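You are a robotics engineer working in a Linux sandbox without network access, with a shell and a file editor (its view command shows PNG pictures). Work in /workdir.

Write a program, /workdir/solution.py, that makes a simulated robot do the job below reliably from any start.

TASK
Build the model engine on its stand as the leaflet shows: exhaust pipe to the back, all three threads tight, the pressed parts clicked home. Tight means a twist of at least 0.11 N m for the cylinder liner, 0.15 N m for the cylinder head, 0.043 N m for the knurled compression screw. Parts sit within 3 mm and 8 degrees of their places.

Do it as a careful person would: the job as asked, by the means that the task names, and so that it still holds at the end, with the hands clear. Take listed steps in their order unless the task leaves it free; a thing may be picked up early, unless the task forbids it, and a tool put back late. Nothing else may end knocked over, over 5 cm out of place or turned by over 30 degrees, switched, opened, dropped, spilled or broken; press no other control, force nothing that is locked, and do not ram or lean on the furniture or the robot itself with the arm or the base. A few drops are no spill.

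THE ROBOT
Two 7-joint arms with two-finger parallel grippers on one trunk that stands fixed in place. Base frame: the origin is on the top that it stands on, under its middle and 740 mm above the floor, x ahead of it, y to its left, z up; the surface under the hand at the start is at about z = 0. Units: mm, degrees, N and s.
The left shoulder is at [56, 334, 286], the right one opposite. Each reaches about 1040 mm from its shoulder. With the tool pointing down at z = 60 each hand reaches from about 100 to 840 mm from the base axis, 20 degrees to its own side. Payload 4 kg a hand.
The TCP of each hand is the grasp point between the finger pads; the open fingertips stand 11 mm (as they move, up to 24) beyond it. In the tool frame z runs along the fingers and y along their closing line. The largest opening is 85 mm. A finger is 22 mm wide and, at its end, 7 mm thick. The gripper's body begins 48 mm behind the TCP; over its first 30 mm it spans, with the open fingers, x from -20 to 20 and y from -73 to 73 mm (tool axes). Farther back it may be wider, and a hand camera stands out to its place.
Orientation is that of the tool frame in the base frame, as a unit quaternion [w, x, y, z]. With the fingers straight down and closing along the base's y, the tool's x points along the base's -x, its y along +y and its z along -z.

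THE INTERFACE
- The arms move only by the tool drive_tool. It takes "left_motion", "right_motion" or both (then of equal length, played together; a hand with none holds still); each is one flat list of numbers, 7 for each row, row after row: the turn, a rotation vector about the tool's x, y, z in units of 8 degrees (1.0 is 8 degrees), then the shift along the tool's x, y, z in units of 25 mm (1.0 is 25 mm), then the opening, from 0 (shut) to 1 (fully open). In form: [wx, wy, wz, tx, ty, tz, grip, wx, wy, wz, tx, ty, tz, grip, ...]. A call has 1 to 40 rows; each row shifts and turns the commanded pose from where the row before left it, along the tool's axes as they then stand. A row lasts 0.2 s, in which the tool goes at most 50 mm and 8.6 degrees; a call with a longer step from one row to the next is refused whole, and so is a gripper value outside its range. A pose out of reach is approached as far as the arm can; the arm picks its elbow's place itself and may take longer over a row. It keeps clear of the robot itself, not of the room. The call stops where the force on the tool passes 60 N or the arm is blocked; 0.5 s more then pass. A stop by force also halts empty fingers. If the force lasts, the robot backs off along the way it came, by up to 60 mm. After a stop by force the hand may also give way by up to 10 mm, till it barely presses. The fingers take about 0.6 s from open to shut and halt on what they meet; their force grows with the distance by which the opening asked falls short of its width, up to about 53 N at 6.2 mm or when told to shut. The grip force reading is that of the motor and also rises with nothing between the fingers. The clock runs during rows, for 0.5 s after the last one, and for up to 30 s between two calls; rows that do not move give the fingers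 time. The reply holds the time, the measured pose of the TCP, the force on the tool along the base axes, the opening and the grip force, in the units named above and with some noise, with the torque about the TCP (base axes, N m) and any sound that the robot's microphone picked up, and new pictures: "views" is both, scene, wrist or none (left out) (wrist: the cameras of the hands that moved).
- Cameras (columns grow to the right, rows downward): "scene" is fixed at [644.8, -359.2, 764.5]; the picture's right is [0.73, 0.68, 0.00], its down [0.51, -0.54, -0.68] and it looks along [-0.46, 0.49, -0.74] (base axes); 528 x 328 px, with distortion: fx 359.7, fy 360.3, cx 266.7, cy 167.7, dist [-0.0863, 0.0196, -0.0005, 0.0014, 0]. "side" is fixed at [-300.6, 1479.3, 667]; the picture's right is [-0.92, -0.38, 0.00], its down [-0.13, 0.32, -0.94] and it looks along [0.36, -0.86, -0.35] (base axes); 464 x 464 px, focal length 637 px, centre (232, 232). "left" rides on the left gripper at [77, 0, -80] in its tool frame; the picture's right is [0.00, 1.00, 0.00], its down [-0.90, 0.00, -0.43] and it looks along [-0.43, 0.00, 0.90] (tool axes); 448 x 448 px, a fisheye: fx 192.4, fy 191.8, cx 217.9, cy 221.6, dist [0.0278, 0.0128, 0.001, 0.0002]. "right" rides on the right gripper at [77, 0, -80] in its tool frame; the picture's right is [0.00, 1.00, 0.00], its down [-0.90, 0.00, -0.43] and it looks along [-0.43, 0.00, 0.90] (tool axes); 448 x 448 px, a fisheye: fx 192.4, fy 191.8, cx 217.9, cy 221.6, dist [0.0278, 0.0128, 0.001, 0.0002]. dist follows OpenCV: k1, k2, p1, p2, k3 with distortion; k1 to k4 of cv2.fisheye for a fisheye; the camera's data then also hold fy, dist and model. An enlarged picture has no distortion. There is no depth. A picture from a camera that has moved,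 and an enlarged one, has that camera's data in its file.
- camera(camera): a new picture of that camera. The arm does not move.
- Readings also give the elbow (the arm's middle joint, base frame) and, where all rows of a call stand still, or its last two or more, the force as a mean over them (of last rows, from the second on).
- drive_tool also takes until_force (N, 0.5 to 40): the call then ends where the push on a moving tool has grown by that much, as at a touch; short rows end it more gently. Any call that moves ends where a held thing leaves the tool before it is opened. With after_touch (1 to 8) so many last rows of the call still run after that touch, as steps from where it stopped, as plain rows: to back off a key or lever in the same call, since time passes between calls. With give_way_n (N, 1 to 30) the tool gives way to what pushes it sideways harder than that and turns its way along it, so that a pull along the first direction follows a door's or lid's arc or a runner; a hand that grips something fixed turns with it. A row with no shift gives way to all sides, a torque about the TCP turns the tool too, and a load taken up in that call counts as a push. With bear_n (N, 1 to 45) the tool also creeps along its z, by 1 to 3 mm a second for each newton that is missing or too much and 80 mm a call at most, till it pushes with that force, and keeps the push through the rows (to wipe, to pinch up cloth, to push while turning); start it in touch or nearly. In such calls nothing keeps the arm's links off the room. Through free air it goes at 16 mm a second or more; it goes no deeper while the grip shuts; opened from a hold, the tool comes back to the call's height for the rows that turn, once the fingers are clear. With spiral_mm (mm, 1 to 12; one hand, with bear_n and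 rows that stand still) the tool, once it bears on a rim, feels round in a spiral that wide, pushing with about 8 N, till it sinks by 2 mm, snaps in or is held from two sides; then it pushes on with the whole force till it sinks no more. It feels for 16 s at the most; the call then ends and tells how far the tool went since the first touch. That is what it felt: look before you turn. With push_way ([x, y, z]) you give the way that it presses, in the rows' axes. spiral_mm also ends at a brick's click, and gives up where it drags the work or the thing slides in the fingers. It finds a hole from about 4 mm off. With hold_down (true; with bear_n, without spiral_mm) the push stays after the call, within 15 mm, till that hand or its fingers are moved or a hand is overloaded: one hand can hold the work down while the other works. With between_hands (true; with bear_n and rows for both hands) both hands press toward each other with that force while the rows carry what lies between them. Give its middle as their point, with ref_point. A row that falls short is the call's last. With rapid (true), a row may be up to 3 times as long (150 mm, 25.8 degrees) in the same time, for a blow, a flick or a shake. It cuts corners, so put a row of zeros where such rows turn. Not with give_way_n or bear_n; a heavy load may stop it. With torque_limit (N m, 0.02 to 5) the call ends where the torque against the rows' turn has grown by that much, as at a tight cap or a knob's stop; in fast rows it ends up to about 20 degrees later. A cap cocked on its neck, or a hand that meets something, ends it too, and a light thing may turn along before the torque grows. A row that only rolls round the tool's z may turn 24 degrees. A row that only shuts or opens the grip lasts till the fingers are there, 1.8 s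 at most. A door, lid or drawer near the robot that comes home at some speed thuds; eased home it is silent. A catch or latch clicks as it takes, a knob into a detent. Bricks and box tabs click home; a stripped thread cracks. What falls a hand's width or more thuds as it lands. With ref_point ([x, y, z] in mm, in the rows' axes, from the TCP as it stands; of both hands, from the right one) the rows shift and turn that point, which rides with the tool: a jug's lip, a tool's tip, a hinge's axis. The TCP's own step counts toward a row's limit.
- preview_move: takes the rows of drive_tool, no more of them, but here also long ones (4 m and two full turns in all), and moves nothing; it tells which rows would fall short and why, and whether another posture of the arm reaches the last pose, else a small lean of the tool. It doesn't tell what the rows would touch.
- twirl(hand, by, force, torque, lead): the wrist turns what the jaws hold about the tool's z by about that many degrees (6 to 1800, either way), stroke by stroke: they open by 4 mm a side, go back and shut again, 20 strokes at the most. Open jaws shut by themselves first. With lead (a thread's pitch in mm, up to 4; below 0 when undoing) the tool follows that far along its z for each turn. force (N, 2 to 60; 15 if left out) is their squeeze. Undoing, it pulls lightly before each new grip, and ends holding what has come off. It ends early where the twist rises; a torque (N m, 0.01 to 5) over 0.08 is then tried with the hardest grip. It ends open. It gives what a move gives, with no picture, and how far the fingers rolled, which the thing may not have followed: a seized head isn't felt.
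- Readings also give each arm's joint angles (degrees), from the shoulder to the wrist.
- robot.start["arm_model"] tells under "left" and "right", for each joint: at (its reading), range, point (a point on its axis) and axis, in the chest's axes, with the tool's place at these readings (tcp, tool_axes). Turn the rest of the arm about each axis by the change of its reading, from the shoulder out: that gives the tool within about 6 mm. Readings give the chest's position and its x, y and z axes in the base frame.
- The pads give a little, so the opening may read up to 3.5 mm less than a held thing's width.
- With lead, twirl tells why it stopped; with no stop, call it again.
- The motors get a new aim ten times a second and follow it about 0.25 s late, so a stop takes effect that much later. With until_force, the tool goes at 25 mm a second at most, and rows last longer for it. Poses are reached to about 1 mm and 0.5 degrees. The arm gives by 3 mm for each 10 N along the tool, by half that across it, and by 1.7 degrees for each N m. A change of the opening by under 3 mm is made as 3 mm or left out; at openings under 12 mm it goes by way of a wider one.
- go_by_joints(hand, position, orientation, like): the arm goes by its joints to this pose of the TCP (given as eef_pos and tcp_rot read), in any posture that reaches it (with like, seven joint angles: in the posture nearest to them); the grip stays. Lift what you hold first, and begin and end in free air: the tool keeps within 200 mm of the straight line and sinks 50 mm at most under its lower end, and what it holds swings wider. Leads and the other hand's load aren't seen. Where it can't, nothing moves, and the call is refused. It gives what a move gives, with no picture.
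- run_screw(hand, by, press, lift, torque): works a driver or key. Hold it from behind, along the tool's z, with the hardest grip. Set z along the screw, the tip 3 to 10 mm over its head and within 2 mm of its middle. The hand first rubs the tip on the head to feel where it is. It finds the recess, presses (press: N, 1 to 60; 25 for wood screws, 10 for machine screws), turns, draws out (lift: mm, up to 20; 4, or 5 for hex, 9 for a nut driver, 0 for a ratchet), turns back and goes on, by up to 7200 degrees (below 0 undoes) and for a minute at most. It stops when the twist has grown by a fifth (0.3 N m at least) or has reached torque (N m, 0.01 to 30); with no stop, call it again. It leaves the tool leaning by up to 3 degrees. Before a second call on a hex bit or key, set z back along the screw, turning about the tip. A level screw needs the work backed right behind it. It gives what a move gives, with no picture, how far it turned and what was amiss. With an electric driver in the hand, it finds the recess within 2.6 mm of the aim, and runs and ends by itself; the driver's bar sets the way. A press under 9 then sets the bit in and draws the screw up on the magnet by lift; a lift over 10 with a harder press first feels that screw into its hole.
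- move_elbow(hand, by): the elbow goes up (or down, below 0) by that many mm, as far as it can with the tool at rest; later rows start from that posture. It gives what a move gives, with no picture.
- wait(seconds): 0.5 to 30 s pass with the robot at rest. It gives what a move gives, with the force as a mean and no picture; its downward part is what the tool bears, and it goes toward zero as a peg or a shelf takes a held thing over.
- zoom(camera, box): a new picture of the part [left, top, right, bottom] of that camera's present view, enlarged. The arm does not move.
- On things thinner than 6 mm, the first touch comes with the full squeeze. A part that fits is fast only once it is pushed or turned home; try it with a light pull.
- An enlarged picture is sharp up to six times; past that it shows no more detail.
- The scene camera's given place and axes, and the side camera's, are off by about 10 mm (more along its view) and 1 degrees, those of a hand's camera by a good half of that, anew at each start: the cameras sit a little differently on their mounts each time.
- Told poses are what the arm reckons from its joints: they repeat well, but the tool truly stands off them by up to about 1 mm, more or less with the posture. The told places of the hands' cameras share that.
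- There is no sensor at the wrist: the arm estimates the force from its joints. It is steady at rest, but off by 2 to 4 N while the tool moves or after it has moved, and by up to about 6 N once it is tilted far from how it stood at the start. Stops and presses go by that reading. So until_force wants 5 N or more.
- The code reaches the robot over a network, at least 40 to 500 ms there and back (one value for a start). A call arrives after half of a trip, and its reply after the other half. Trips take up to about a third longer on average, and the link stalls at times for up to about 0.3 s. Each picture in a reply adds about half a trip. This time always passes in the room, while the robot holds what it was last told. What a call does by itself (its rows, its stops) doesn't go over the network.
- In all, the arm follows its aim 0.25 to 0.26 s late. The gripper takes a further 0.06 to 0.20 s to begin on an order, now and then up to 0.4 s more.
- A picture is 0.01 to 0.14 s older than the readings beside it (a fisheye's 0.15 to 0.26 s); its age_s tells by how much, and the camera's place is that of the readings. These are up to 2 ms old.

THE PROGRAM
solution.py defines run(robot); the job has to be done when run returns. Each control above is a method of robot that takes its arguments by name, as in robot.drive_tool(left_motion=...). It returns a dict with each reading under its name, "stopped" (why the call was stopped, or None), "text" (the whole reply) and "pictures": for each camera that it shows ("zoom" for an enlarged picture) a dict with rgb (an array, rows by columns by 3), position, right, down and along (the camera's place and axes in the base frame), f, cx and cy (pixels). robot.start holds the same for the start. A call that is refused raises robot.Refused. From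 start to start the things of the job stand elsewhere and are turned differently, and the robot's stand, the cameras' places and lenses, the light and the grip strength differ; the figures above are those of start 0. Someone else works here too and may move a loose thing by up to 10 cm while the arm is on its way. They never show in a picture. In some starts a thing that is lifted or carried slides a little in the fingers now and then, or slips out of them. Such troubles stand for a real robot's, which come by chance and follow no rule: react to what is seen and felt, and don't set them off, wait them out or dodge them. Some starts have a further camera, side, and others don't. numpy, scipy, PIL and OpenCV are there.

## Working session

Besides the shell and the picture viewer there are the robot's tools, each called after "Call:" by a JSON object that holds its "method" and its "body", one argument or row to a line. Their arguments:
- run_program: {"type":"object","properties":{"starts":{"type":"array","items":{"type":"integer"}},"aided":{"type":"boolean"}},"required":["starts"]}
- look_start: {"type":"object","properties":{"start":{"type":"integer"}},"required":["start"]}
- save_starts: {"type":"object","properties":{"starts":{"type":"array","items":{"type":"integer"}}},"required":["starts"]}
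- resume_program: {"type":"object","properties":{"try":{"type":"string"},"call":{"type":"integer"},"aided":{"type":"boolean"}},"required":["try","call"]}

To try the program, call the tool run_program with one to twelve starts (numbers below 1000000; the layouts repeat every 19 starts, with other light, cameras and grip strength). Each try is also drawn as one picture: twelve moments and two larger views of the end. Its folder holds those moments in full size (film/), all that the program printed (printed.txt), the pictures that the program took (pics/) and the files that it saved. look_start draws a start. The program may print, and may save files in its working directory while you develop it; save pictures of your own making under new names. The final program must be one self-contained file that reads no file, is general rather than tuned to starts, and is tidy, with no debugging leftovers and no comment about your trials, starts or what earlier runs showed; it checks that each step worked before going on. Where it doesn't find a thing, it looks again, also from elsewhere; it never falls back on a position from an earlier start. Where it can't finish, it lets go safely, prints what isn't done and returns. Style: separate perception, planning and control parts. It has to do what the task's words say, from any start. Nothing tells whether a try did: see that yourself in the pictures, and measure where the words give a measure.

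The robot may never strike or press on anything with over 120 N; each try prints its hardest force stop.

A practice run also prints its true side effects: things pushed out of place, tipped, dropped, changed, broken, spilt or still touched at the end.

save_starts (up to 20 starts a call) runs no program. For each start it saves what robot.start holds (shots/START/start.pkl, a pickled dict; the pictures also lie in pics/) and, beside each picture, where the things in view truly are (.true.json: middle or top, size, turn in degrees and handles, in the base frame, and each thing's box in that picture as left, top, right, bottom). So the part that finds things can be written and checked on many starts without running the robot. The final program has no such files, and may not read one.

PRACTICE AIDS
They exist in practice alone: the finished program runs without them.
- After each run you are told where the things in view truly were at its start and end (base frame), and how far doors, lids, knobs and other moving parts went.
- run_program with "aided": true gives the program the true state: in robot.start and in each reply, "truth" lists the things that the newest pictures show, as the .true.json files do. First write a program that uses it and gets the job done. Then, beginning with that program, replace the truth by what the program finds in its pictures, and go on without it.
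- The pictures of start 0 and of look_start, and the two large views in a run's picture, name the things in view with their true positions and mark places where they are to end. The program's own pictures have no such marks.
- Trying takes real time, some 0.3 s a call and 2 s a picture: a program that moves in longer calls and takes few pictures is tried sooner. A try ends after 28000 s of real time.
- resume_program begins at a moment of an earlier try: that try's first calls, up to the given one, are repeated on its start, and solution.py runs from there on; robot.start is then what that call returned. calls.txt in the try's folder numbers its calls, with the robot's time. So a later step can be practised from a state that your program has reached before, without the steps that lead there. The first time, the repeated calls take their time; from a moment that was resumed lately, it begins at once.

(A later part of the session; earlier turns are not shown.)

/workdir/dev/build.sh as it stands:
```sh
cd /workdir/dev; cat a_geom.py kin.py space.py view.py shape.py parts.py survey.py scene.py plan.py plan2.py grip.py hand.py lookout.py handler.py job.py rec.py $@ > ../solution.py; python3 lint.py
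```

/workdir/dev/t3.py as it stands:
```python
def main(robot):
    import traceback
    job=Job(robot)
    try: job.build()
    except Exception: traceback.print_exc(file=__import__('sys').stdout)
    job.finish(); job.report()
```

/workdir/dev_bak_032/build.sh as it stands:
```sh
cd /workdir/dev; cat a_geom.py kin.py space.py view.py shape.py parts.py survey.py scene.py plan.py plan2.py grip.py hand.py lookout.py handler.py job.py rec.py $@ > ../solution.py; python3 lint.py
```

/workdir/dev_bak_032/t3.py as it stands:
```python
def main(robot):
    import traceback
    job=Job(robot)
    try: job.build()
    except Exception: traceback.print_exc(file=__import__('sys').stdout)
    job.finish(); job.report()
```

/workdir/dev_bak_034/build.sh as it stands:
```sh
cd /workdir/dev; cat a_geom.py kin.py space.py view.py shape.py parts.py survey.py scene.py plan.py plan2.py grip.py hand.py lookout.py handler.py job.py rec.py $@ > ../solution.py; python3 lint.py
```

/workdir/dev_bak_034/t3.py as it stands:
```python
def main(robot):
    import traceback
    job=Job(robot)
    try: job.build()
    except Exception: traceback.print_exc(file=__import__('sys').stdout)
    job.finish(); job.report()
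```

```bash
cut -c1-200 /workdir/runs/035_start1003/trace.txt
```

```text
[10] measured compression screw right 3 [ 375.69 -220.39   28.9 ] tilt 0.0 fit 0.59 true [375.0, -220.0, 29.0] t0 y-90.0
[14] hover right lean 0.0 [-0.16 -0.17  0.01] fit 0.63
[21] gripped [-0.28 -0.05 -0.05] [-0.03  0.08  0.  ] [ 375.62 -220.78   29.18] true [375.0, -220.0, 29.0] t0 y-90.0
[22] TEST 0 right 0.0 False 16.3
[24] in hand [-0.17  0.04 -0.15] [ 0.09 -0.02 -0.  ] fit 0.52 [273.55  64.02 231.73] true [273.0, 65.0, 232.0] t0 y-90.0
[35] measured compression screw right 3 [ 326.04 -147.33   21.84] tilt 75.6 fit 0.30 true [332.0, -143.0, 23.0] t90 y161.0
[46] measured compression screw right 3 [ 332.62 -143.59   23.82] tilt 89.9 fit 0.57 true [332.0, -143.0, 23.0] t90 y161.0
[50] hover right lean 90 [0.65 0.44 0.  ] fit 0.78
[57] gripped [ 0.12 -0.29  0.01] [-0.    0.02  0.45] [ 332.89 -142.98   24.02] true [332.0, -143.0, 23.0] t90 y159.0
[58] TEST 1 right 90 True 5.4
[60] in hand [ 0.04 -0.07 -0.01] [-0.    0.06 -0.26] fit 0.61 [313.9   -0.72 240.53] true [313.0, 0.0, 239.0] t65 y165.0
[71] gripped [-0.06  0.05 -0.  ] [ 0.12  0.05 -0.  ] [313.66  -0.71 240.01] true [313.0, -1.0, 240.0] t65 y164.0
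[75] passed left 16.3
[78] in hand [-0.11  0.26 -0.12] [ 0.37 -0.04 -0.  ] fit 0.50 [273.    65.97 231.25] true [273.0, 66.0, 231.0] t0 y105.0
[89] measured compression screw left 3 [402.96 103.63  23.01] tilt 111.2 fit 0.27 true [407.0, 100.0, 23.0] t90 y124.0
[99] measured compression screw left 3 [407.08  99.93  23.51] tilt 90.2 fit 0.59 true [407.0, 100.0, 23.0] t90 y124.0
[102] hover left lean 90 [0.02 0.   0.  ] fit 0.66
[109] gripped [ 0.3  -0.22  0.04] [-0.   -0.02  1.2 ] [407.26 100.58  23.58] true [408.0, 100.0, 23.0] t90 y124.0
[110] TEST 2 left 90 True 5.4
[112] in hand [-0.07  0.1  -0.07] [ 0.   -0.03  0.47] fit 0.63 [313.93   0.9  239.58] true [314.0, 1.0, 239.0] t65 y45.0
[121] gripped [-0.29 -0.05 -0.21] [-0.49  0.95 -0.  ] [313.8    0.17 239.53] true [314.0, 0.0, 239.0] t65 y44.0
[125] passed right 16.3
[128] in hand [-0.58 -0.07 -0.21] [ 0.08 -2.63  0.02] fit 0.51 [273.79  63.75 232.03] true [273.0, 65.0, 232.0] t2 y108.0
[146] measured compression screw left 3 [394.16 116.24  31.05] tilt 122.3 fit 0.30 true [397.0, 118.0, 23.0] t90 y-177.0
[156] measured compression screw left 3 [396.02 118.05  23.19] tilt 89.2 fit 0.64 true [397.0, 118.0, 23.0] t90 y-177.0
[159] hover left lean 90 [0.29 0.24 0.  ] fit 0.67
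[166] gripped [-0.26 -0.12 -0.04] [0.   0.05 1.22] [396.57 117.76  22.75] true [397.0, 118.0, 23.0] t90 y-177.0
[167] TEST 3 left 90 True 5.4
[169] in hand [-0.34  0.05 -0.22] [0.   0.04 0.32] fit 0.61 [313.45   0.65 239.7 ] true [313.0, 0.0, 240.0] t66 y32.0
[180] gripped [-0.14 -0.09  0.03] [-0.09  0.35  0.  ] [313.26   0.2  239.32] true [314.0, 0.0, 239.0] t66 y32.0
[184] passed right 16.3
[187] in hand [-0.16  0.05 -0.11] [ 0.27 -0.1  -0.  ] fit 0.49 [273.32  64.36 231.86] true [273.0, 65.0, 232.0] t2 y107.0
[198] measured compression screw right 3 [ 298.86 -104.29   23.96] tilt 85.5 fit 0.16 true [351.0, -146.0, 23.0] t90 y-138.0
[214] measured compression screw right 3 [ 350.92 -145.96   23.83] tilt 90.7 fit 0.58 true [351.0, -146.0, 23.0] t90 y-138.0
[218] hover right lean 90 [-0.06 -0.46 -0.  ] fit 0.79
[225] gripped [-0.04 -0.29 -0.  ] [0.   0.   1.17] [ 350.35 -146.87   23.5 ] true [350.0, -146.0, 23.0] t90 y-139.0
[226] TEST 4 right 90 True 5.4
[228] in hand [ 0.   -0.05 -0.02] [-0.    0.07  0.17] fit 0.60 [314.13  -0.78 240.62] true [314.0, 0.0, 240.0] t64 y149.0
[238] gripped [-0.28  0.01 -0.11] [0.04 1.17 0.  ] [314.04  -0.5  240.25] true [314.0, -1.0, 240.0] t64 y149.0
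[242] passed left 16.3
[245] in hand [-0.3  -0.03 -0.19] [-0.08  0.18  0.  ] fit 0.38 [273.08  65.54 231.25] true [273.0, 66.0, 231.0] t1 y82.0
[257] measured compression screw left 3 [377.15 193.39  24.02] tilt 94.8 fit 0.39 true [377.0, 194.0, 23.0] t90 y171.0
[267] measured compression screw left 3 [376.22 194.31  22.95] tilt 89.8 fit 0.61 true [377.0, 194.0, 23.0] t90 y171.0
[270] hover left lean 90 [ 0.44 -0.09  0.01] fit 0.78
[274] gripped [ 0.11 -0.2   0.02] [-0.   -0.08  1.33] [376.23 194.49  22.86] true [377.0, 194.0, 23.0] t91 y172.0
[277] in hand [ 0.05  0.12 -0.02] [ 0.   -0.1   0.23] fit 0.59 [313.75   0.31 239.55] true [313.0, 0.0, 240.0] t67 y17.0
[287] gripped [-0.09 -0.04 -0.09] [0.26 0.75 0.  ] [313.89   0.31 239.56] true [313.0, 0.0, 240.0] t67 y17.0
[294] in hand [-0.57 -0.12 -0.56] [-0.14 -2.75 -0.01] fit 0.54 [273.75  63.76 232.17] true [273.0, 65.0, 232.0] t3 y89.0
[295] follow cylinder head [ 2.19 -0.28  0.06] fit 0.70
[301] touch [ 0.5  -0.56  3.48]
[302] bear [ 0.6  -0.56  3.48] rest 3.0
[311] follow cylinder head [-1.16  0.34  0.04] fit 0.71
[317] bar 0.29 [274.21  65.3  152.73] 0.6 true [275.0, 65.0, 153.0] t0 y-30.0
   > 320 drive_tool stopped in row 12 (left hand): the torque grew by the amount asked; the commanded pose is now the measured one
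[322] bar 0.84 [274.61  65.22 152.85] 0.7 true [275.0, 65.0, 153.0] t0 y-94.0
[322] stroke 64.73 True [1.23 0.26 0.08] left 39.6
[328] bar -0.36 [274.4   65.38 152.81] 0.6 true [275.0, 65.0, 153.0] t0 y-116.0
[328] stroke 21.92 False [ 0.04 -0.53  0.15] left 57.9
[336] bar 0.33 [274.29  65.33 152.28] 0.59 true [275.0, 65.0, 152.0] t0 y65.0
[336] stroke 179.75 False [ 1.06  0.73 -0.14] left 57.6
[345] bar 0.53 [274.38  65.39 151.62] 0.59 true [275.0, 65.0, 152.0] t0 y-115.0
[345] stroke 180.25 False [ 1.17  0.92 -0.33] left 58.1
[352] bar 0.78 [274.11  65.36 150.76] 0.56 true [274.0, 65.0, 151.0] t0 y66.0
[352] stroke 179.9 False [ 0.55  0.81 -0.4 ] left 55.5
   > 359 drive_tool stopped in row 27 (left hand): the torque grew by the amount asked; the commanded pose is now the measured one
[361] bar 1.23 [274.07  64.69 150.99] 0.69 true [274.0, 65.0, 151.0] t0 y-86.0
[361] stroke 153.14 True [ 0.52  0.57 -0.26] left 30.5
[367] bar -0.54 [274.04  64.76 150.79] 0.68 true [274.0, 65.0, 151.0] t0 y-109.0
[367] stroke 22.04 False [0.31 0.13 0.02] left 49.1
[374] bar 20.02 [273.9   64.71 150.87] 0.66 true [274.0, 65.0, 150.0] t0 y90.0
[374] stroke 180.0 False [0.25 0.43 0.19] left 48.6
[383] bar 22.35 [274.38  65.25 150.11] 0.54 true [274.0, 65.0, 150.0] t0 y90.0
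[383] stroke 22.16 False [ 0.27 -0.56  0.24] left 50.6
[390] review left 3 [273.26  54.52  15.  ] -0.08 0.56
[390] inspect compression screw [ 0.6   0.08 -0.16] tilt 0.3 yaw -89.7 fit 0.54 true [274.0, 65.0, 150.0] t0 y90.0
```

```bash
cd /workdir/dev; sh build.sh t3.py
```

```text
unknown attrs ['Pickler', 'Unpickler', '__module__', 'drive_tool', 'format_exc', 'go_by_joints', 'print_exc', 'stdout']
unused ['restore', 'run', 'time'] ['persistent_id', 'persistent_load']
```

Call:
{"method": "run_program", "body": {
  "starts": [1008,1000,1009,150,159,200,201,202,203,204,205,206],
  "aided": true
}}

```text
start 1008: the program ran to its end; ended at 2009 s after 761 calls; force stops 0; side effects: none; picture: runs/036_start1008/film.png
truly, at the start (base frame, mm): exhaust ring middle [265.0, 287.0, 21.0], turned -55.0 degrees; finned jacket middle [377.0, 190.0, 26.0], turned 165.0 degrees; fuel tank middle [396.0, -207.0, 45.0], turned -53.0 degrees; cylinder liner middle [86.0, 218.0, 16.0], turned 122.0 degrees; contra piston middle [370.0, 280.0, 23.0], turned -90.0 degrees; cylinder head middle [184.0, -313.0, 20.0], turned 27.0 degrees; knurled compression screw middle [375.0, -270.0, 29.0], turned -90.0 degrees; intake venturi middle [459.0, 192.0, 8.0], turned -3.0 degrees; air filter middle [355.0, -54.0, 27.0], turned 148.0 degrees; tank cap middle [282.0, -225.0, 22.0], turned -43.0 degrees; model engine leaflet middle [589.0, -50.0, 133.0], turned -93.0 degrees; engine crankcase middle [275.0, 10.0, 59.0], turned -90.0 degrees; engine board middle [315.0, 10.0, 15.0], turned -90.0 degrees; club t-shirt middle [444.0, -465.0, 35.0], its own corners (two of the hem, then the upper outer ends) [[363.0, -460.0, 2.0], [439.0, -442.0, 1.0],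 [460.0, -563.0, 1.0], [383.0, -392.0, 3.0]], the middle of its top edge [536.0, -518.0, 2.0], 17% lying open
truly, at the end (base frame, mm): exhaust ring middle [287.0, 15.0, 93.0], turned -91.0 degrees; finned jacket middle [275.0, 15.0, 110.0], turned 135.0 degrees; fuel tank middle [275.0, -60.0, 57.0], turned -54.0 degrees; cylinder liner middle [275.0, 15.0, 103.0], turned -155.0 degrees; contra piston middle [275.0, 15.0, 129.0], turned -135.0 degrees; cylinder head middle [275.0, 15.0, 133.0], turned -102.0 degrees; knurled compression screw middle [275.0, 15.0, 150.0], turned -60.0 degrees; intake venturi middle [275.0, 63.0, 80.0], turned -142.0 degrees; air filter middle [275.0, 63.0, 99.0], turned -121.0 degrees; tank cap middle [275.0, -60.0, 85.0], turned -58.0 degrees
The engine is built.

start 1000: the program ran to its end; ended at 1882 s after 724 calls; force stops 0; side effects: none; picture: runs/036_start1000/film.png
truly, at the start (base frame, mm): exhaust ring middle [265.0, 287.0, 21.0], turned -55.0 degrees; finned jacket middle [384.0, 200.0, 26.0], turned 165.0 degrees; fuel tank middle [423.0, -164.0, 45.0], turned 98.0 degrees; cylinder liner middle [169.0, 149.0, 20.0], turned 120.0 degrees; contra piston middle [370.0, 280.0, 23.0], turned -90.0 degrees; cylinder head middle [216.0, -237.0, 27.0], turned 2.0 degrees; knurled compression screw middle [375.0, -270.0, 29.0], turned -90.0 degrees; intake venturi middle [413.0, -49.0, 23.0], turned -154.0 degrees; air filter middle [471.0, 87.0, 12.0], turned 86.0 degrees; tank cap middle [173.0, -144.0, 7.0], turned -143.0 degrees; model engine leaflet middle [584.0, -44.0, 133.0], turned -90.0 degrees; engine crankcase middle [275.0, 10.0, 59.0], turned -90.0 degrees; engine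 board middle [315.0, 10.0, 15.0], turned -90.0 degrees; club t-shirt middle [444.0, -465.0, 35.0], its own corners (two of the hem, then the upper outer ends) [[363.0, -461.0, 2.0], [439.0, -442.0, 1.0], [460.0, -563.0, 1.0], [383.0, -392.0, 3.0]], the middle of its top edge [535.0, -518.0, 2.0], 17% lying open
truly, at the end (base frame, mm): exhaust ring middle [288.0, 16.0, 93.0], turned -88.0 degrees; finned jacket middle [275.0, 15.0, 110.0], turned 29.0 degrees; fuel tank middle [276.0, -59.0, 57.0], turned 54.0 degrees; cylinder liner middle [275.0, 15.0, 103.0], turned -46.0 degrees; contra piston middle [275.0, 15.0, 129.0], turned 121.0 degrees; cylinder head middle [275.0, 15.0, 133.0], turned -93.0 degrees; knurled compression screw middle [275.0, 15.0, 150.0], turned 12.0 degrees; intake venturi middle [275.0, 63.0, 80.0], turned 137.0 degrees; air filter middle [275.0, 63.0, 99.0], turned -139.0 degrees; tank cap middle [276.0, -59.0, 85.0], turned -82.0 degrees
The engine is built.

start 1009: the program ran to its end; ended at 1947 s after 720 calls; force stops 0; side effects: none; picture: runs/036_start1009/film.png
truly, at the start (base frame, mm): exhaust ring middle [215.0, 287.0, 21.0], turned -55.0 degrees; finned jacket middle [274.0, 164.0, 26.0], turned 142.0 degrees; fuel tank middle [268.0, -157.0, 45.0], turned 66.0 degrees; cylinder liner middle [88.0, 184.0, 16.0], turned -147.0 degrees; contra piston middle [320.0, 280.0, 23.0], turned -90.0 degrees; cylinder head middle [132.0, -275.0, 21.0], turned -103.0 degrees; knurled compression screw middle [325.0, -270.0, 29.0], turned -90.0 degrees; intake venturi middle [372.0, -6.0, 23.0], turned -169.0 degrees; air filter middle [352.0, 147.0, 27.0], turned 124.0 degrees; tank cap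 middle [256.0, -333.0, 12.0], turned -47.0 degrees; model engine leaflet middle [511.0, -52.0, 133.0], turned -89.0 degrees; engine board middle [265.0, 10.0, 15.0], turned -90.0 degrees; engine crankcase middle [225.0, 10.0, 59.0], turned -90.0 degrees
truly, at the end (base frame, mm): exhaust ring middle [237.0, 16.0, 93.0], turned -89.0 degrees; finned jacket middle [225.0, 16.0, 110.0], turned 53.0 degrees; fuel tank middle [226.0, -60.0, 57.0], turned 66.0 degrees; cylinder liner middle [225.0, 16.0, 103.0], turned -161.0 degrees; contra piston middle [225.0, 16.0, 129.0], turned -43.0 degrees; cylinder head middle [225.0, 16.0, 133.0], turned -44.0 degrees; knurled compression screw middle [225.0, 16.0, 150.0], turned 0.0 degrees; intake venturi middle [225.0, 64.0, 80.0], turned 43.0 degrees; air filter middle [225.0, 64.0, 99.0], turned -161.0 degrees; tank cap middle [226.0, -60.0, 85.0], turned -50.0 degrees
Looking again: the cylinder liner slipped out of the fingers.
Looking again: the exhaust ring slipped out of the fingers.
The engine is built.

start 150: the program ran to its end; ended at 1956 s after 758 calls; force stops 0; side effects: none; picture: runs/036_start150/film.png
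truly, at the start (base frame, mm): exhaust ring middle [265.0, 187.0, 21.0], turned -55.0 degrees; finned jacket middle [421.0, 84.0, 26.0], turned -15.0 degrees; fuel tank middle [339.0, -313.0, 45.0], turned -35.0 degrees; cylinder liner middle [287.0, 79.0, 31.0], turned -72.0 degrees; contra piston middle [370.0, 180.0, 23.0], turned -90.0 degrees; cylinder head middle [232.0, -333.0, 27.0], turned -151.0 degrees; knurled compression screw middle [375.0, -370.0, 29.0], turned -90.0 degrees; intake venturi middle [367.0, 65.0, 23.0], turned 137.0 degrees; air filter middle [386.0, -226.0, 27.0], turned -161.0 degrees; tank cap middle [177.0, -299.0, 7.0], turned 90.0 degrees; model engine leaflet middle [609.0, -52.0, 133.0], turned -90.0 degrees; club t-shirt middle [444.0, -565.0, 35.0], its own corners (two of the hem, then the upper outer ends) [[363.0, -561.0, 2.0], [439.0, -542.0, 1.0], [460.0, -663.0, 1.0], [383.0, -492.0, 3.0]], the middle of its top edge [535.0, -618.0, 2.0], 17% lying open; engine crankcase middle [275.0, -90.0, 59.0], turned -90.0 degrees; engine board middle [315.0, -90.0, 15.0], turned -90.0 degrees
truly, at the end (base frame, mm): exhaust ring middle [287.0, -86.0, 93.0], turned -91.0 degrees; finned jacket middle [274.0, -85.0, 110.0], turned -45.0 degrees; fuel tank middle [275.0, -160.0, 57.0], turned -50.0 degrees; cylinder liner middle [275.0, -85.0, 103.0], turned -175.0 degrees; contra piston middle [275.0, -85.0, 129.0], turned -30.0 degrees; cylinder head middle [275.0, -85.0, 133.0], turned -177.0 degrees; knurled compression screw middle [275.0, -85.0, 150.0], turned -89.0 degrees; intake venturi middle [275.0, -37.0, 80.0], turned -44.0 degrees; air filter middle [275.0, -37.0, 99.0], turned 36.0 degrees; tank cap middle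 [275.0, -160.0, 85.0], turned 50.0 degrees
Looking again: the cylinder liner slipped out of the fingers.
Looking again: the cylinder liner slipped out of the fingers.
Looking again: the exhaust ring slipped out of the fingers.
The engine is built.

start 159: the program ran to its end; ended at 2061 s after 728 calls; force stops 0; side effects: none; picture: runs/036_start159/film.png
truly, at the start (base frame, mm): exhaust ring middle [265.0, 187.0, 21.0], turned -55.0 degrees; finned jacket middle [371.0, 116.0, 26.0], turned 100.0 degrees; fuel tank middle [410.0, -219.0, 45.0], turned -47.0 degrees; cylinder liner middle [155.0, -114.0, 16.0], turned 119.0 degrees; contra piston middle [370.0, 180.0, 23.0], turned -90.0 degrees; cylinder head middle [237.0, -282.0, 27.0], turned 111.0 degrees; knurled compression screw middle [375.0, -370.0, 29.0], turned -90.0 degrees; intake venturi middle [344.0, -261.0, 23.0], turned 101.0 degrees; air filter middle [431.0, -302.0, 27.0], turned 163.0 degrees; tank cap middle [254.0, -452.0, 7.0], turned 111.0 degrees; club t-shirt middle [444.0, -565.0, 35.0], its own corners (two of the hem, then the upper outer ends) [[363.0, -561.0, 2.0], [439.0, -542.0, 1.0], [460.0, -663.0, 1.0], [383.0, -492.0, 3.0]], the middle of its top edge [535.0, -618.0, 2.0], 17% lying open; model engine leaflet middle [588.0, -22.0, 133.0], turned -84.0 degrees; engine crankcase middle [275.0, -90.0, 59.0], turned -90.0 degrees; engine board middle [315.0, -90.0, 15.0], turned -90.0 degrees; carbon arm middle [658.0, -785.0, 213.0], turned -176.0 degrees
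truly, at the end (base frame, mm): exhaust ring middle [287.0, -87.0, 93.0], turned -94.0 degrees; finned jacket middle [275.0, -86.0, 110.0], turned 82.0 degrees; fuel tank middle [275.0, -161.0, 57.0], turned -167.0 degrees; cylinder liner middle [275.0, -86.0, 103.0], turned -26.0 degrees; contra piston middle [275.0, -86.0, 129.0], turned -46.0 degrees; cylinder head middle [275.0, -86.0, 133.0], turned -172.0 degrees; knurled compression screw middle [275.0, -86.0, 150.0], turned -76.0 degrees; intake venturi middle [275.0, -38.0, 80.0], turned 35.0 degrees; air filter middle [275.0, -38.0, 99.0], turned 148.0 degrees; tank cap middle [275.0, -161.0, 85.0], turned 17.0 degrees
The engine is built.

start 200: the program ran to its end; ended at 1859 s after 693 calls; force stops 0; side effects: none; picture: runs/036_start200/film.png
truly, at the start (base frame, mm): exhaust ring middle [265.0, 287.0, 21.0], turned -55.0 degrees; finned jacket middle [388.0, 98.0, 26.0], turned -88.0 degrees; fuel tank middle [334.0, -188.0, 45.0], turned -179.0 degrees; cylinder liner middle [162.0, -1.0, 16.0], turned -162.0 degrees; contra piston middle [370.0, 280.0, 23.0], turned -90.0 degrees; cylinder head middle [201.0, -333.0, 20.0], turned -147.0 degrees; knurled compression screw middle [375.0, -270.0, 29.0], turned -90.0 degrees; intake venturi middle [429.0, 165.0, 23.0], turned 82.0 degrees; air filter middle [402.0, 197.0, 27.0], turned -173.0 degrees; tank cap middle [289.0, -291.0, 22.0], turned 21.0 degrees; model engine leaflet middle [580.0, -29.0, 133.0], turned -93.0 degrees; engine crankcase middle [275.0, 10.0, 59.0], turned -90.0 degrees; engine board middle [315.0, 10.0, 15.0], turned -90.0 degrees; club t-shirt middle [444.0, -465.0, 35.0], its own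 corners (two of the hem, then the upper outer ends) [[363.0, -460.0, 2.0], [439.0, -442.0, 1.0], [460.0, -563.0, 1.0], [383.0, -392.0, 3.0]], the middle of its top edge [536.0, -518.0, 2.0], 17% lying open
truly, at the end (base frame, mm): exhaust ring middle [287.0, 15.0, 93.0], turned -89.0 degrees; finned jacket middle [275.0, 15.0, 110.0], turned -137.0 degrees; fuel tank middle [275.0, -59.0, 57.0], turned -180.0 degrees; cylinder liner middle [275.0, 15.0, 103.0], turned -65.0 degrees; contra piston middle [275.0, 15.0, 129.0], turned -135.0 degrees; cylinder head middle [275.0, 15.0, 133.0], turned -171.0 degrees; knurled compression screw middle [275.0, 15.0, 150.0], turned -89.0 degrees; intake venturi middle [275.0, 63.0, 80.0], turned 80.0 degrees; air filter middle [275.0, 63.0, 99.0], turned 173.0 degrees; tank cap middle [275.0, -59.0, 85.0], turned 52.0 degrees
Looking again: the venturi slipped out of the fingers.
The engine is built.

start 201: the program ran to its end; ended at 1822 s after 693 calls; force stops 0; side effects: none; picture: runs/036_start201/film.png
truly, at the start (base frame, mm): exhaust ring middle [265.0, 287.0, 21.0], turned -55.0 degrees; finned jacket middle [372.0, 108.0, 26.0], turned -171.0 degrees; fuel tank middle [378.0, -40.0, 45.0], turned -167.0 degrees; cylinder liner middle [158.0, 114.0, 16.0], turned 164.0 degrees; contra piston middle [370.0, 280.0, 23.0], turned -90.0 degrees; cylinder head middle [291.0, -251.0, 27.0], turned 145.0 degrees; knurled compression screw middle [375.0, -270.0, 29.0], turned -90.0 degrees; intake venturi middle [348.0, -107.0, 23.0], turned 75.0 degrees; air filter middle [412.0, 225.0, 27.0], turned 88.0 degrees; tank cap middle [197.0, -305.0, 22.0], turned 142.0 degrees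; model engine leaflet middle [568.0, 48.0, 133.0], turned -95.0 degrees; engine crankcase middle [275.0, 10.0, 59.0], turned -90.0 degrees; engine board middle [315.0, 10.0, 15.0], turned -90.0 degrees
truly, at the end (base frame, mm): exhaust ring middle [288.0, 15.0, 93.0], turned -89.0 degrees; finned jacket middle [275.0, 15.0, 110.0], turned 162.0 degrees; fuel tank middle [275.0, -60.0, 57.0], turned -137.0 degrees; cylinder liner middle [275.0, 15.0, 103.0], turned -141.0 degrees; contra piston middle [275.0, 15.0, 129.0], turned -134.0 degrees; cylinder head middle [275.0, 15.0, 133.0], turned 141.0 degrees; knurled compression screw middle [275.0, 15.0, 150.0], turned 1.0 degrees; intake venturi middle [275.0, 63.0, 80.0], turned 55.0 degrees; air filter middle [275.0, 63.0, 99.0], turned 66.0 degrees; tank cap middle [275.0, -60.0, 85.0], turned 22.0 degrees
The engine is built.

start 202: the program ran to its end; ended at 2133 s after 736 calls; force stops 0; side effects: none; picture: runs/036_start202/film.png
truly, at the start (base frame, mm): exhaust ring middle [265.0, 287.0, 21.0], turned -55.0 degrees; finned jacket middle [384.0, 200.0, 26.0], turned 165.0 degrees; fuel tank middle [423.0, -164.0, 45.0], turned 98.0 degrees; cylinder liner middle [169.0, 149.0, 20.0], turned 120.0 degrees; contra piston middle [370.0, 280.0, 23.0], turned -90.0 degrees; cylinder head middle [216.0, -237.0, 27.0], turned 2.0 degrees; knurled compression screw middle [375.0, -270.0, 29.0], turned -90.0 degrees; intake venturi middle [413.0, -49.0, 23.0], turned -154.0 degrees; air filter middle [471.0, 87.0, 12.0], turned 86.0 degrees; tank cap middle [173.0, -144.0, 7.0], turned -143.0 degrees; model engine leaflet middle [584.0, -44.0, 133.0], turned -90.0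 degrees; engine crankcase middle [275.0, 10.0, 59.0], turned -90.0 degrees; engine board middle [315.0, 10.0, 15.0], turned -90.0 degrees
truly, at the end (base frame, mm): exhaust ring middle [287.0, 15.0, 93.0], turned -91.0 degrees; finned jacket middle [275.0, 15.0, 110.0], turned 135.0 degrees; fuel tank middle [276.0, -60.0, 57.0], turned 83.0 degrees; cylinder liner middle [275.0, 15.0, 103.0], turned 29.0 degrees; contra piston middle [275.0, 15.0, 129.0], turned 10.0 degrees; cylinder head middle [275.0, 15.0, 133.0], turned 76.0 degrees; knurled compression screw middle [275.0, 15.0, 150.0], turned 30.0 degrees; intake venturi middle [275.0, 63.0, 80.0], turned -131.0 degrees; air filter middle [275.0, 63.0, 99.0], turned 22.0 degrees; tank cap middle [275.0, -60.0, 85.0], turned 158.0 degrees
Looking again: the contra piston slipped out of the fingers.
Looking again: the contra piston slipped out of the fingers.
The engine is built.

start 203: the program ran to its end; ended at 2228 s after 814 calls; force stops 0; side effects: none; picture: runs/036_start203/film.png
truly, at the start (base frame, mm): exhaust ring middle [265.0, 287.0, 21.0], turned -55.0 degrees; finned jacket middle [427.0, 142.0, 26.0], turned -95.0 degrees; fuel tank middle [364.0, -194.0, 45.0], turned 29.0 degrees; cylinder liner middle [149.0, 183.0, 16.0], turned -123.0 degrees; contra piston middle [370.0, 280.0, 23.0], turned -90.0 degrees; cylinder head middle [168.0, -214.0, 12.0], turned 154.0 degrees; knurled compression screw middle [375.0, -270.0, 29.0], turned -90.0 degrees; intake venturi middle [397.0, -129.0, 23.0], turned -175.0 degrees; air filter middle [358.0, 166.0, 27.0], turned 62.0 degrees; tank cap middle [303.0, -337.0, 7.0], turned 138.0 degrees; engine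 crankcase middle [275.0, 10.0, 59.0], turned -90.0 degrees; model engine leaflet middle [594.0, 47.0, 133.0], turned -90.0 degrees; engine board middle [315.0, 10.0, 15.0], turned -90.0 degrees
truly, at the end (base frame, mm): exhaust ring middle [288.0, 14.0, 93.0], turned -92.0 degrees; finned jacket middle [275.0, 14.0, 110.0], turned -125.0 degrees; fuel tank middle [275.0, -60.0, 57.0], turned -166.0 degrees; cylinder liner middle [275.0, 15.0, 103.0], turned -44.0 degrees; contra piston middle [275.0, 15.0, 129.0], turned -48.0 degrees; cylinder head middle [275.0, 15.0, 133.0], turned 139.0 degrees; knurled compression screw middle [275.0, 15.0, 150.0], turned -1.0 degrees; intake venturi middle [275.0, 63.0, 80.0], turned -68.0 degrees; air filter middle [275.0, 63.0, 99.0], turned 162.0 degrees; tank cap middle [275.0, -60.0, 85.0], turned 161.0 degrees
Looking again: the fingers did not close on the contra piston.
Looking again: the venturi slipped out of the fingers.
The engine is built.

start 204: the program ran to its end; ended at 1170 s after 510 calls; force stops 0; side effects: none; picture: runs/036_start204/film.png
truly, at the start (base frame, mm): exhaust ring middle [265.0, 287.0, 21.0], turned -55.0 degrees; finned jacket middle [425.0, 96.0, 26.0], turned -80.0 degrees; fuel tank middle [374.0, 32.0, 45.0], turned 78.0 degrees; cylinder liner middle [149.0, 190.0, 16.0], turned 171.0 degrees; contra piston middle [370.0, 280.0, 23.0], turned -90.0 degrees; cylinder head middle [168.0, -281.0, 12.0], turned 6.0 degrees; knurled compression screw middle [375.0, -270.0, 29.0], turned -90.0 degrees; intake venturi middle [344.0, -85.0, 23.0], turned 163.0 degrees; air filter middle [479.0, 20.0, 12.0], turned 137.0 degrees; tank cap middle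 [295.0, -194.0, 22.0], turned 78.0 degrees; model engine leaflet middle [587.0, 7.0, 133.0], turned -92.0 degrees; engine crankcase middle [275.0, 10.0, 59.0], turned -90.0 degrees; engine board middle [315.0, 10.0, 15.0], turned -90.0 degrees
truly, at the end (base frame, mm): exhaust ring middle [287.0, 15.0, 93.0], turned -90.0 degrees; finned jacket middle [275.0, 15.0, 110.0], turned -140.0 degrees; fuel tank middle [374.0, 32.0, 45.0], turned 78.0 degrees; cylinder liner middle [275.0, 15.0, 103.0], turned 122.0 degrees; contra piston middle [371.0, 280.0, 23.0], turned -90.0 degrees; cylinder head middle [168.0, -281.0, 12.0], turned 6.0 degrees; knurled compression screw middle [375.0, -270.0, 29.0], turned -90.0 degrees; intake venturi middle [344.0, -85.0, 23.0], turned 163.0 degrees; air filter middle [479.0, 20.0, 12.0], turned 137.0 degrees; tank cap middle [295.0, -194.0, 22.0], turned 78.0 degrees
Looking again: the fingers did not close on the contra piston.
Looking again: the fingers did not close on the contra piston.
Looking again: the fingers did not close on the contra piston.
Looking again: the fingers did not close on the contra piston.
Looking again: the fingers did not close on the contra piston.
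Looking again: the fingers did not close on the contra piston.
Looking again: the fingers did not close on the contra piston.
Looking again: the fingers did not close on the contra piston.
Looking again: the fingers did not close on the contra piston.
Looking again: the fingers did not close on the contra piston.
Looking again: the fingers did not close on the contra piston.
Looking again: the fingers did not close on the contra piston.
Traceback (most recent call last):
  File "solution.py", line 2633, in main
    try: job.build()
         ~~~~~~~~~^^
  File "solution.py", line 2434, in build
    self.assemble()
    ~~~~~~~~~~~~~^^
  File "solution.py", line 2455, in assemble
    self.install(step)
    ~~~~~~~~~~~~^^^^^^
  File "solution.py", line 2485, in install
    raise NoWay("the %s would not go on" % step.part.name)
<run_path>.NoWay: the contra piston would not go on
Not done: contra piston, cylinder head, compression screw, venturi, air filter, fuel tank, tank cap.

start 205: the program ran to its end; ended at 1936 s after 730 calls; force stops 0; side effects: none; picture: runs/036_start205/film.png
truly, at the start (base frame, mm): exhaust ring middle [265.0, 337.0, 21.0], turned -55.0 degrees; finned jacket middle [371.0, 129.0, 26.0], turned -53.0 degrees; fuel tank middle [396.0, -75.0, 45.0], turned 159.0 degrees; cylinder liner middle [214.0, 219.0, 31.0], turned -144.0 degrees; contra piston middle [370.0, 330.0, 23.0], turned -90.0 degrees; cylinder head middle [149.0, -94.0, 12.0], turned -120.0 degrees; knurled compression screw middle [375.0, -220.0, 29.0], turned -90.0 degrees; intake venturi middle [395.0, 270.0, 23.0], turned 149.0 degrees; air filter middle [366.0, 20.0, 27.0], turned 15.0 degrees; tank cap middle [234.0, -289.0, 11.0],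 turned 31.0 degrees; model engine leaflet middle [594.0, 125.0, 133.0], turned -86.0 degrees; engine crankcase middle [275.0, 60.0, 59.0], turned -90.0 degrees; engine board middle [315.0, 60.0, 15.0], turned -90.0 degrees
truly, at the end (base frame, mm): exhaust ring middle [288.0, 64.0, 93.0], turned -89.0 degrees; finned jacket middle [276.0, 64.0, 110.0], turned -85.0 degrees; fuel tank middle [276.0, -11.0, 57.0], turned 68.0 degrees; cylinder liner middle [276.0, 64.0, 103.0], turned -106.0 degrees; contra piston middle [276.0, 64.0, 129.0], turned -119.0 degrees; cylinder head middle [276.0, 64.0, 133.0], turned -139.0 degrees; knurled compression screw middle [276.0, 64.0, 150.0], turned -4.0 degrees; intake venturi middle [276.0, 112.0, 80.0], turned 2.0 degrees; air filter middle [276.0, 112.0, 99.0], turned -15.0 degrees; tank cap middle [276.0, -11.0, 85.0], turned -49.0 degrees
Looking again: the fingers did not close on the exhaust ring.
The engine is built.

start 206: the program ran to its end; ended at 1928 s after 696 calls; force stops 0; side effects: none; picture: runs/036_start206/film.png
truly, at the start (base frame, mm): exhaust ring middle [265.0, 287.0, 21.0], turned -55.0 degrees; finned jacket middle [397.0, -30.0, 26.0], turned 3.0 degrees; fuel tank middle [415.0, -151.0, 45.0], turned 0.0 degrees; cylinder liner middle [214.0, 162.0, 31.0], turned -140.0 degrees; contra piston middle [370.0, 280.0, 23.0], turned -90.0 degrees; cylinder head middle [255.0, -348.0, 20.0], turned -172.0 degrees; knurled compression screw middle [375.0, -270.0, 29.0], turned -90.0 degrees; intake venturi middle [355.0, 125.0, 23.0], turned 127.0 degrees; air filter middle [384.0, -95.0, 27.0], turned 80.0 degrees; tank cap middle [309.0, -302.0, 22.0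], turned 0.0 degrees; model engine leaflet middle [569.0, 4.0, 133.0], turned -90.0 degrees; engine crankcase middle [275.0, 10.0, 59.0], turned -90.0 degrees; engine board middle [315.0, 10.0, 15.0], turned -90.0 degrees; club t-shirt middle [444.0, -465.0, 35.0], its own corners (two of the hem, then the upper outer ends) [[363.0, -461.0, 2.0], [439.0, -442.0, 1.0], [460.0, -563.0, 1.0], [383.0, -392.0, 3.0]], the middle of its top edge [535.0, -518.0, 2.0], 17% lying open
truly, at the end (base frame, mm): exhaust ring middle [288.0, 15.0, 93.0], turned -90.0 degrees; finned jacket middle [276.0, 15.0, 110.0], turned 18.0 degrees; fuel tank middle [275.0, -60.0, 57.0], turned -105.0 degrees; cylinder liner middle [275.0, 15.0, 103.0], turned -143.0 degrees; contra piston middle [275.0, 15.0, 129.0], turned -98.0 degrees; cylinder head middle [275.0, 15.0, 133.0], turned 8.0 degrees; knurled compression screw middle [275.0, 15.0, 150.0], turned 27.0 degrees; intake venturi middle [275.0, 63.0, 80.0], turned 60.0 degrees; air filter middle [275.0, 63.0, 99.0], turned -130.0 degrees; tank cap middle [275.0, -60.0, 85.0], turned 75.0 degrees
The engine is built.
```

```bash
cd /workdir/dev; grep -n -B3 -A1 "did not close" ../runs/036_start204/trace.txt | head -30 | cut -c1-200; grep -B3 -A8 "did not close" ../runs/036_start203/trace.txt ../runs/036_start205/trace.txt -h | cut -c1-200
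```

```text
48-CP piston 216
49-[222] measured contra piston left 3 [370.66 279.84  22.55] tilt 0.0 fit 0.74 true [370.0, 280.0, 23.0] t0 y-90.0
50-[225] hover left lean 0.0 [-0.25  0.    0.02] fit 0.82
51:[232] LOST Lost('the fingers did not close on the contra piston') 
52-[239] measured contra piston left 3 [370.36 280.09  22.55] tilt 0.0 fit 0.76 true [370.0, 280.0, 23.0] t0 y-90.0
53-[242] hover left lean 0.0 [ 0.44 -0.13  0.02] fit 0.83
54:[249] LOST Lost('the fingers did not close on the contra piston') 
55-[256] measured contra piston left 3 [370.42 279.97  22.55] tilt 0.0 fit 0.76 true [370.0, 280.0, 23.0] t0 y-90.0
56-[259] hover left lean 0.0 [0.14 0.73 0.02] fit 0.84
57:[266] LOST Lost('the fingers did not close on the contra piston') 
58-[273] review left 3 [274.89   4.39  15.  ] 0.46 0.45
59-[296] map [316.   10.    7.5] [274.89   4.39  15.  ] True [('ston', 0), ('head', 5), ('crew', 4), ('turi', 1), ('lter', 2), ('tank', 0), (' cap', 2)]
60-[304] measured contra piston left 3 [370.54 279.55  22.55] tilt 0.0 fit 0.71 true [370.0, 280.0, 23.0] t0 y-90.0
61-[307] hover left lean 0.0 [0.08 0.53 0.02] fit 0.84
62:[314] LOST Lost('the fingers did not close on the contra piston') 
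63-[321] measured contra piston left 3 [370.41 280.24  22.55] tilt 0.0 fit 0.59 true [370.0, 280.0, 23.0] t0 y-90.0
64-[324] hover left lean 0.0 [ 0.34 -0.22  0.03] fit 0.82
65:[331] LOST Lost('the fingers did not close on the contra piston') 
66-[338] measured contra piston left 3 [370.52 280.07  22.55] tilt 0.0 fit 0.74 true [370.0, 280.0, 23.0] t0 y-90.0
67-[341] hover left lean 0.0 [-0.02 -0.95  0.02] fit 0.80
68:[348] LOST Lost('the fingers did not close on the contra piston') 
69-[355] review left 3 [274.67   3.8   15.  ] 0.3 0.46
70-[378] map [316.   10.    7.5] [274.67   3.8   15.  ] True [('ston', 0), ('head', 4), ('crew', 1), ('turi', 1), ('lter', 1), ('tank', 0), (' cap', 2)]
71-[386] measured contra piston left 3 [370.98 279.51  22.55] tilt 0.0 fit 0.67 true [370.0, 280.0, 23.0] t0 y-90.0
72-[389] hover left lean 0.0 [-0.27  0.35  0.03] fit 0.85
73:[396] LOST Lost('the fingers did not close on the contra piston') 
74-[403] measured contra piston left 3 [370.47 280.01  22.55] tilt 0.0 fit 0.64 true [370.0, 280.0, 23.0] t0 y-90.0
75-[406] hover left lean 0.0 [0.09 0.38 0.03] fit 0.84
76:[410] LOST Lost('the fingers did not close on the contra piston') 
77-[417] measured contra piston left 3 [370.87 280.03  22.55] tilt 0.0 fit 0.85 true [370.0, 280.0, 23.0] t0 y-90.0
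CP piston 227
[233] measured contra piston left 3 [369.76 279.5   22.55] tilt 0.0 fit 0.67 true [370.0, 280.0, 23.0] t0 y-90.0
[236] hover left lean 0.0 [0.31 0.34 0.03] fit 0.93
[241] LOST Lost('the fingers did not close on the contra piston') 
[248] measured contra piston left 3 [362.48 288.9    9.97] tilt 15.9 fit 0.19 true [299.0, 221.0, 23.0] t0 y-109.0
[258] measured contra piston left 3 [298.82 221.53  22.55] tilt 0.0 fit 0.82 true [299.0, 221.0, 23.0] t0 y-109.0
[266] hover right lean 0.0 [-0.51  1.56  0.03] fit 0.89
[273] gripped [-0.26 -0.43 -0.08] [-0.15 -0.07  0.  ] [298.08 223.79  22.21] true [299.0, 221.0, 23.0] t0 y-109.0
[276] in hand [-0.17  0.06 -0.26] [ 0.   -0.05  0.  ] fit 0.86 [274.88  15.16 208.25] true [276.0, 13.0, 208.0] t0 y-48.0
[277] follow cylinder liner [-0.4   1.69  0.01] fit 0.76
[283] touch [-0.22  0.28  1.49]
[284] bear [0.18 0.68 1.29] rest 1.5
--
CP ring 161
[171] measured exhaust ring right 3 [254.57 329.38  21.  ] tilt 0.0 fit 0.58 true [265.0, 337.0, 21.0] t0 y-55.0
[174] hover right lean 0.0 [-0.49  0.44  0.  ] fit 0.62
[181] LOST Lost('the fingers did not close on the exhaust ring') 
[188] measured exhaust ring right 3 [264.36 327.29  14.49] tilt 81.8 fit 0.16 true [257.0, 271.0, 21.0] t0 y-65.0
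[204] measured exhaust ring right 3 [245.31 265.65  21.  ] tilt 0.0 fit 0.56 true [257.0, 271.0, 21.0] t0 y-65.0
[207] hover right lean 0.0 [-0.32  1.02  0.01] fit 0.74
[214] gripped [-0.02 -0.5  -0.06] [-0.07 -0.31 -0.  ] [245.55 265.52  20.56] true [257.0, 271.0, 21.0] t0 y-67.0
[217] in hand [-0.09 -0.2  -0.13] [-0.17  0.04 -0.  ] fit 0.50 [275.79  63.48 205.7 ] true [288.0, 65.0, 206.0] t0 y-89.0
[218] follow cylinder liner [-1.1  -0.18  0.02] fit 0.66
[224] touch [-0.08 -0.24 -0.9 ]
[225] bear [-0.08 -0.04 -0.9 ] rest 0.0
```

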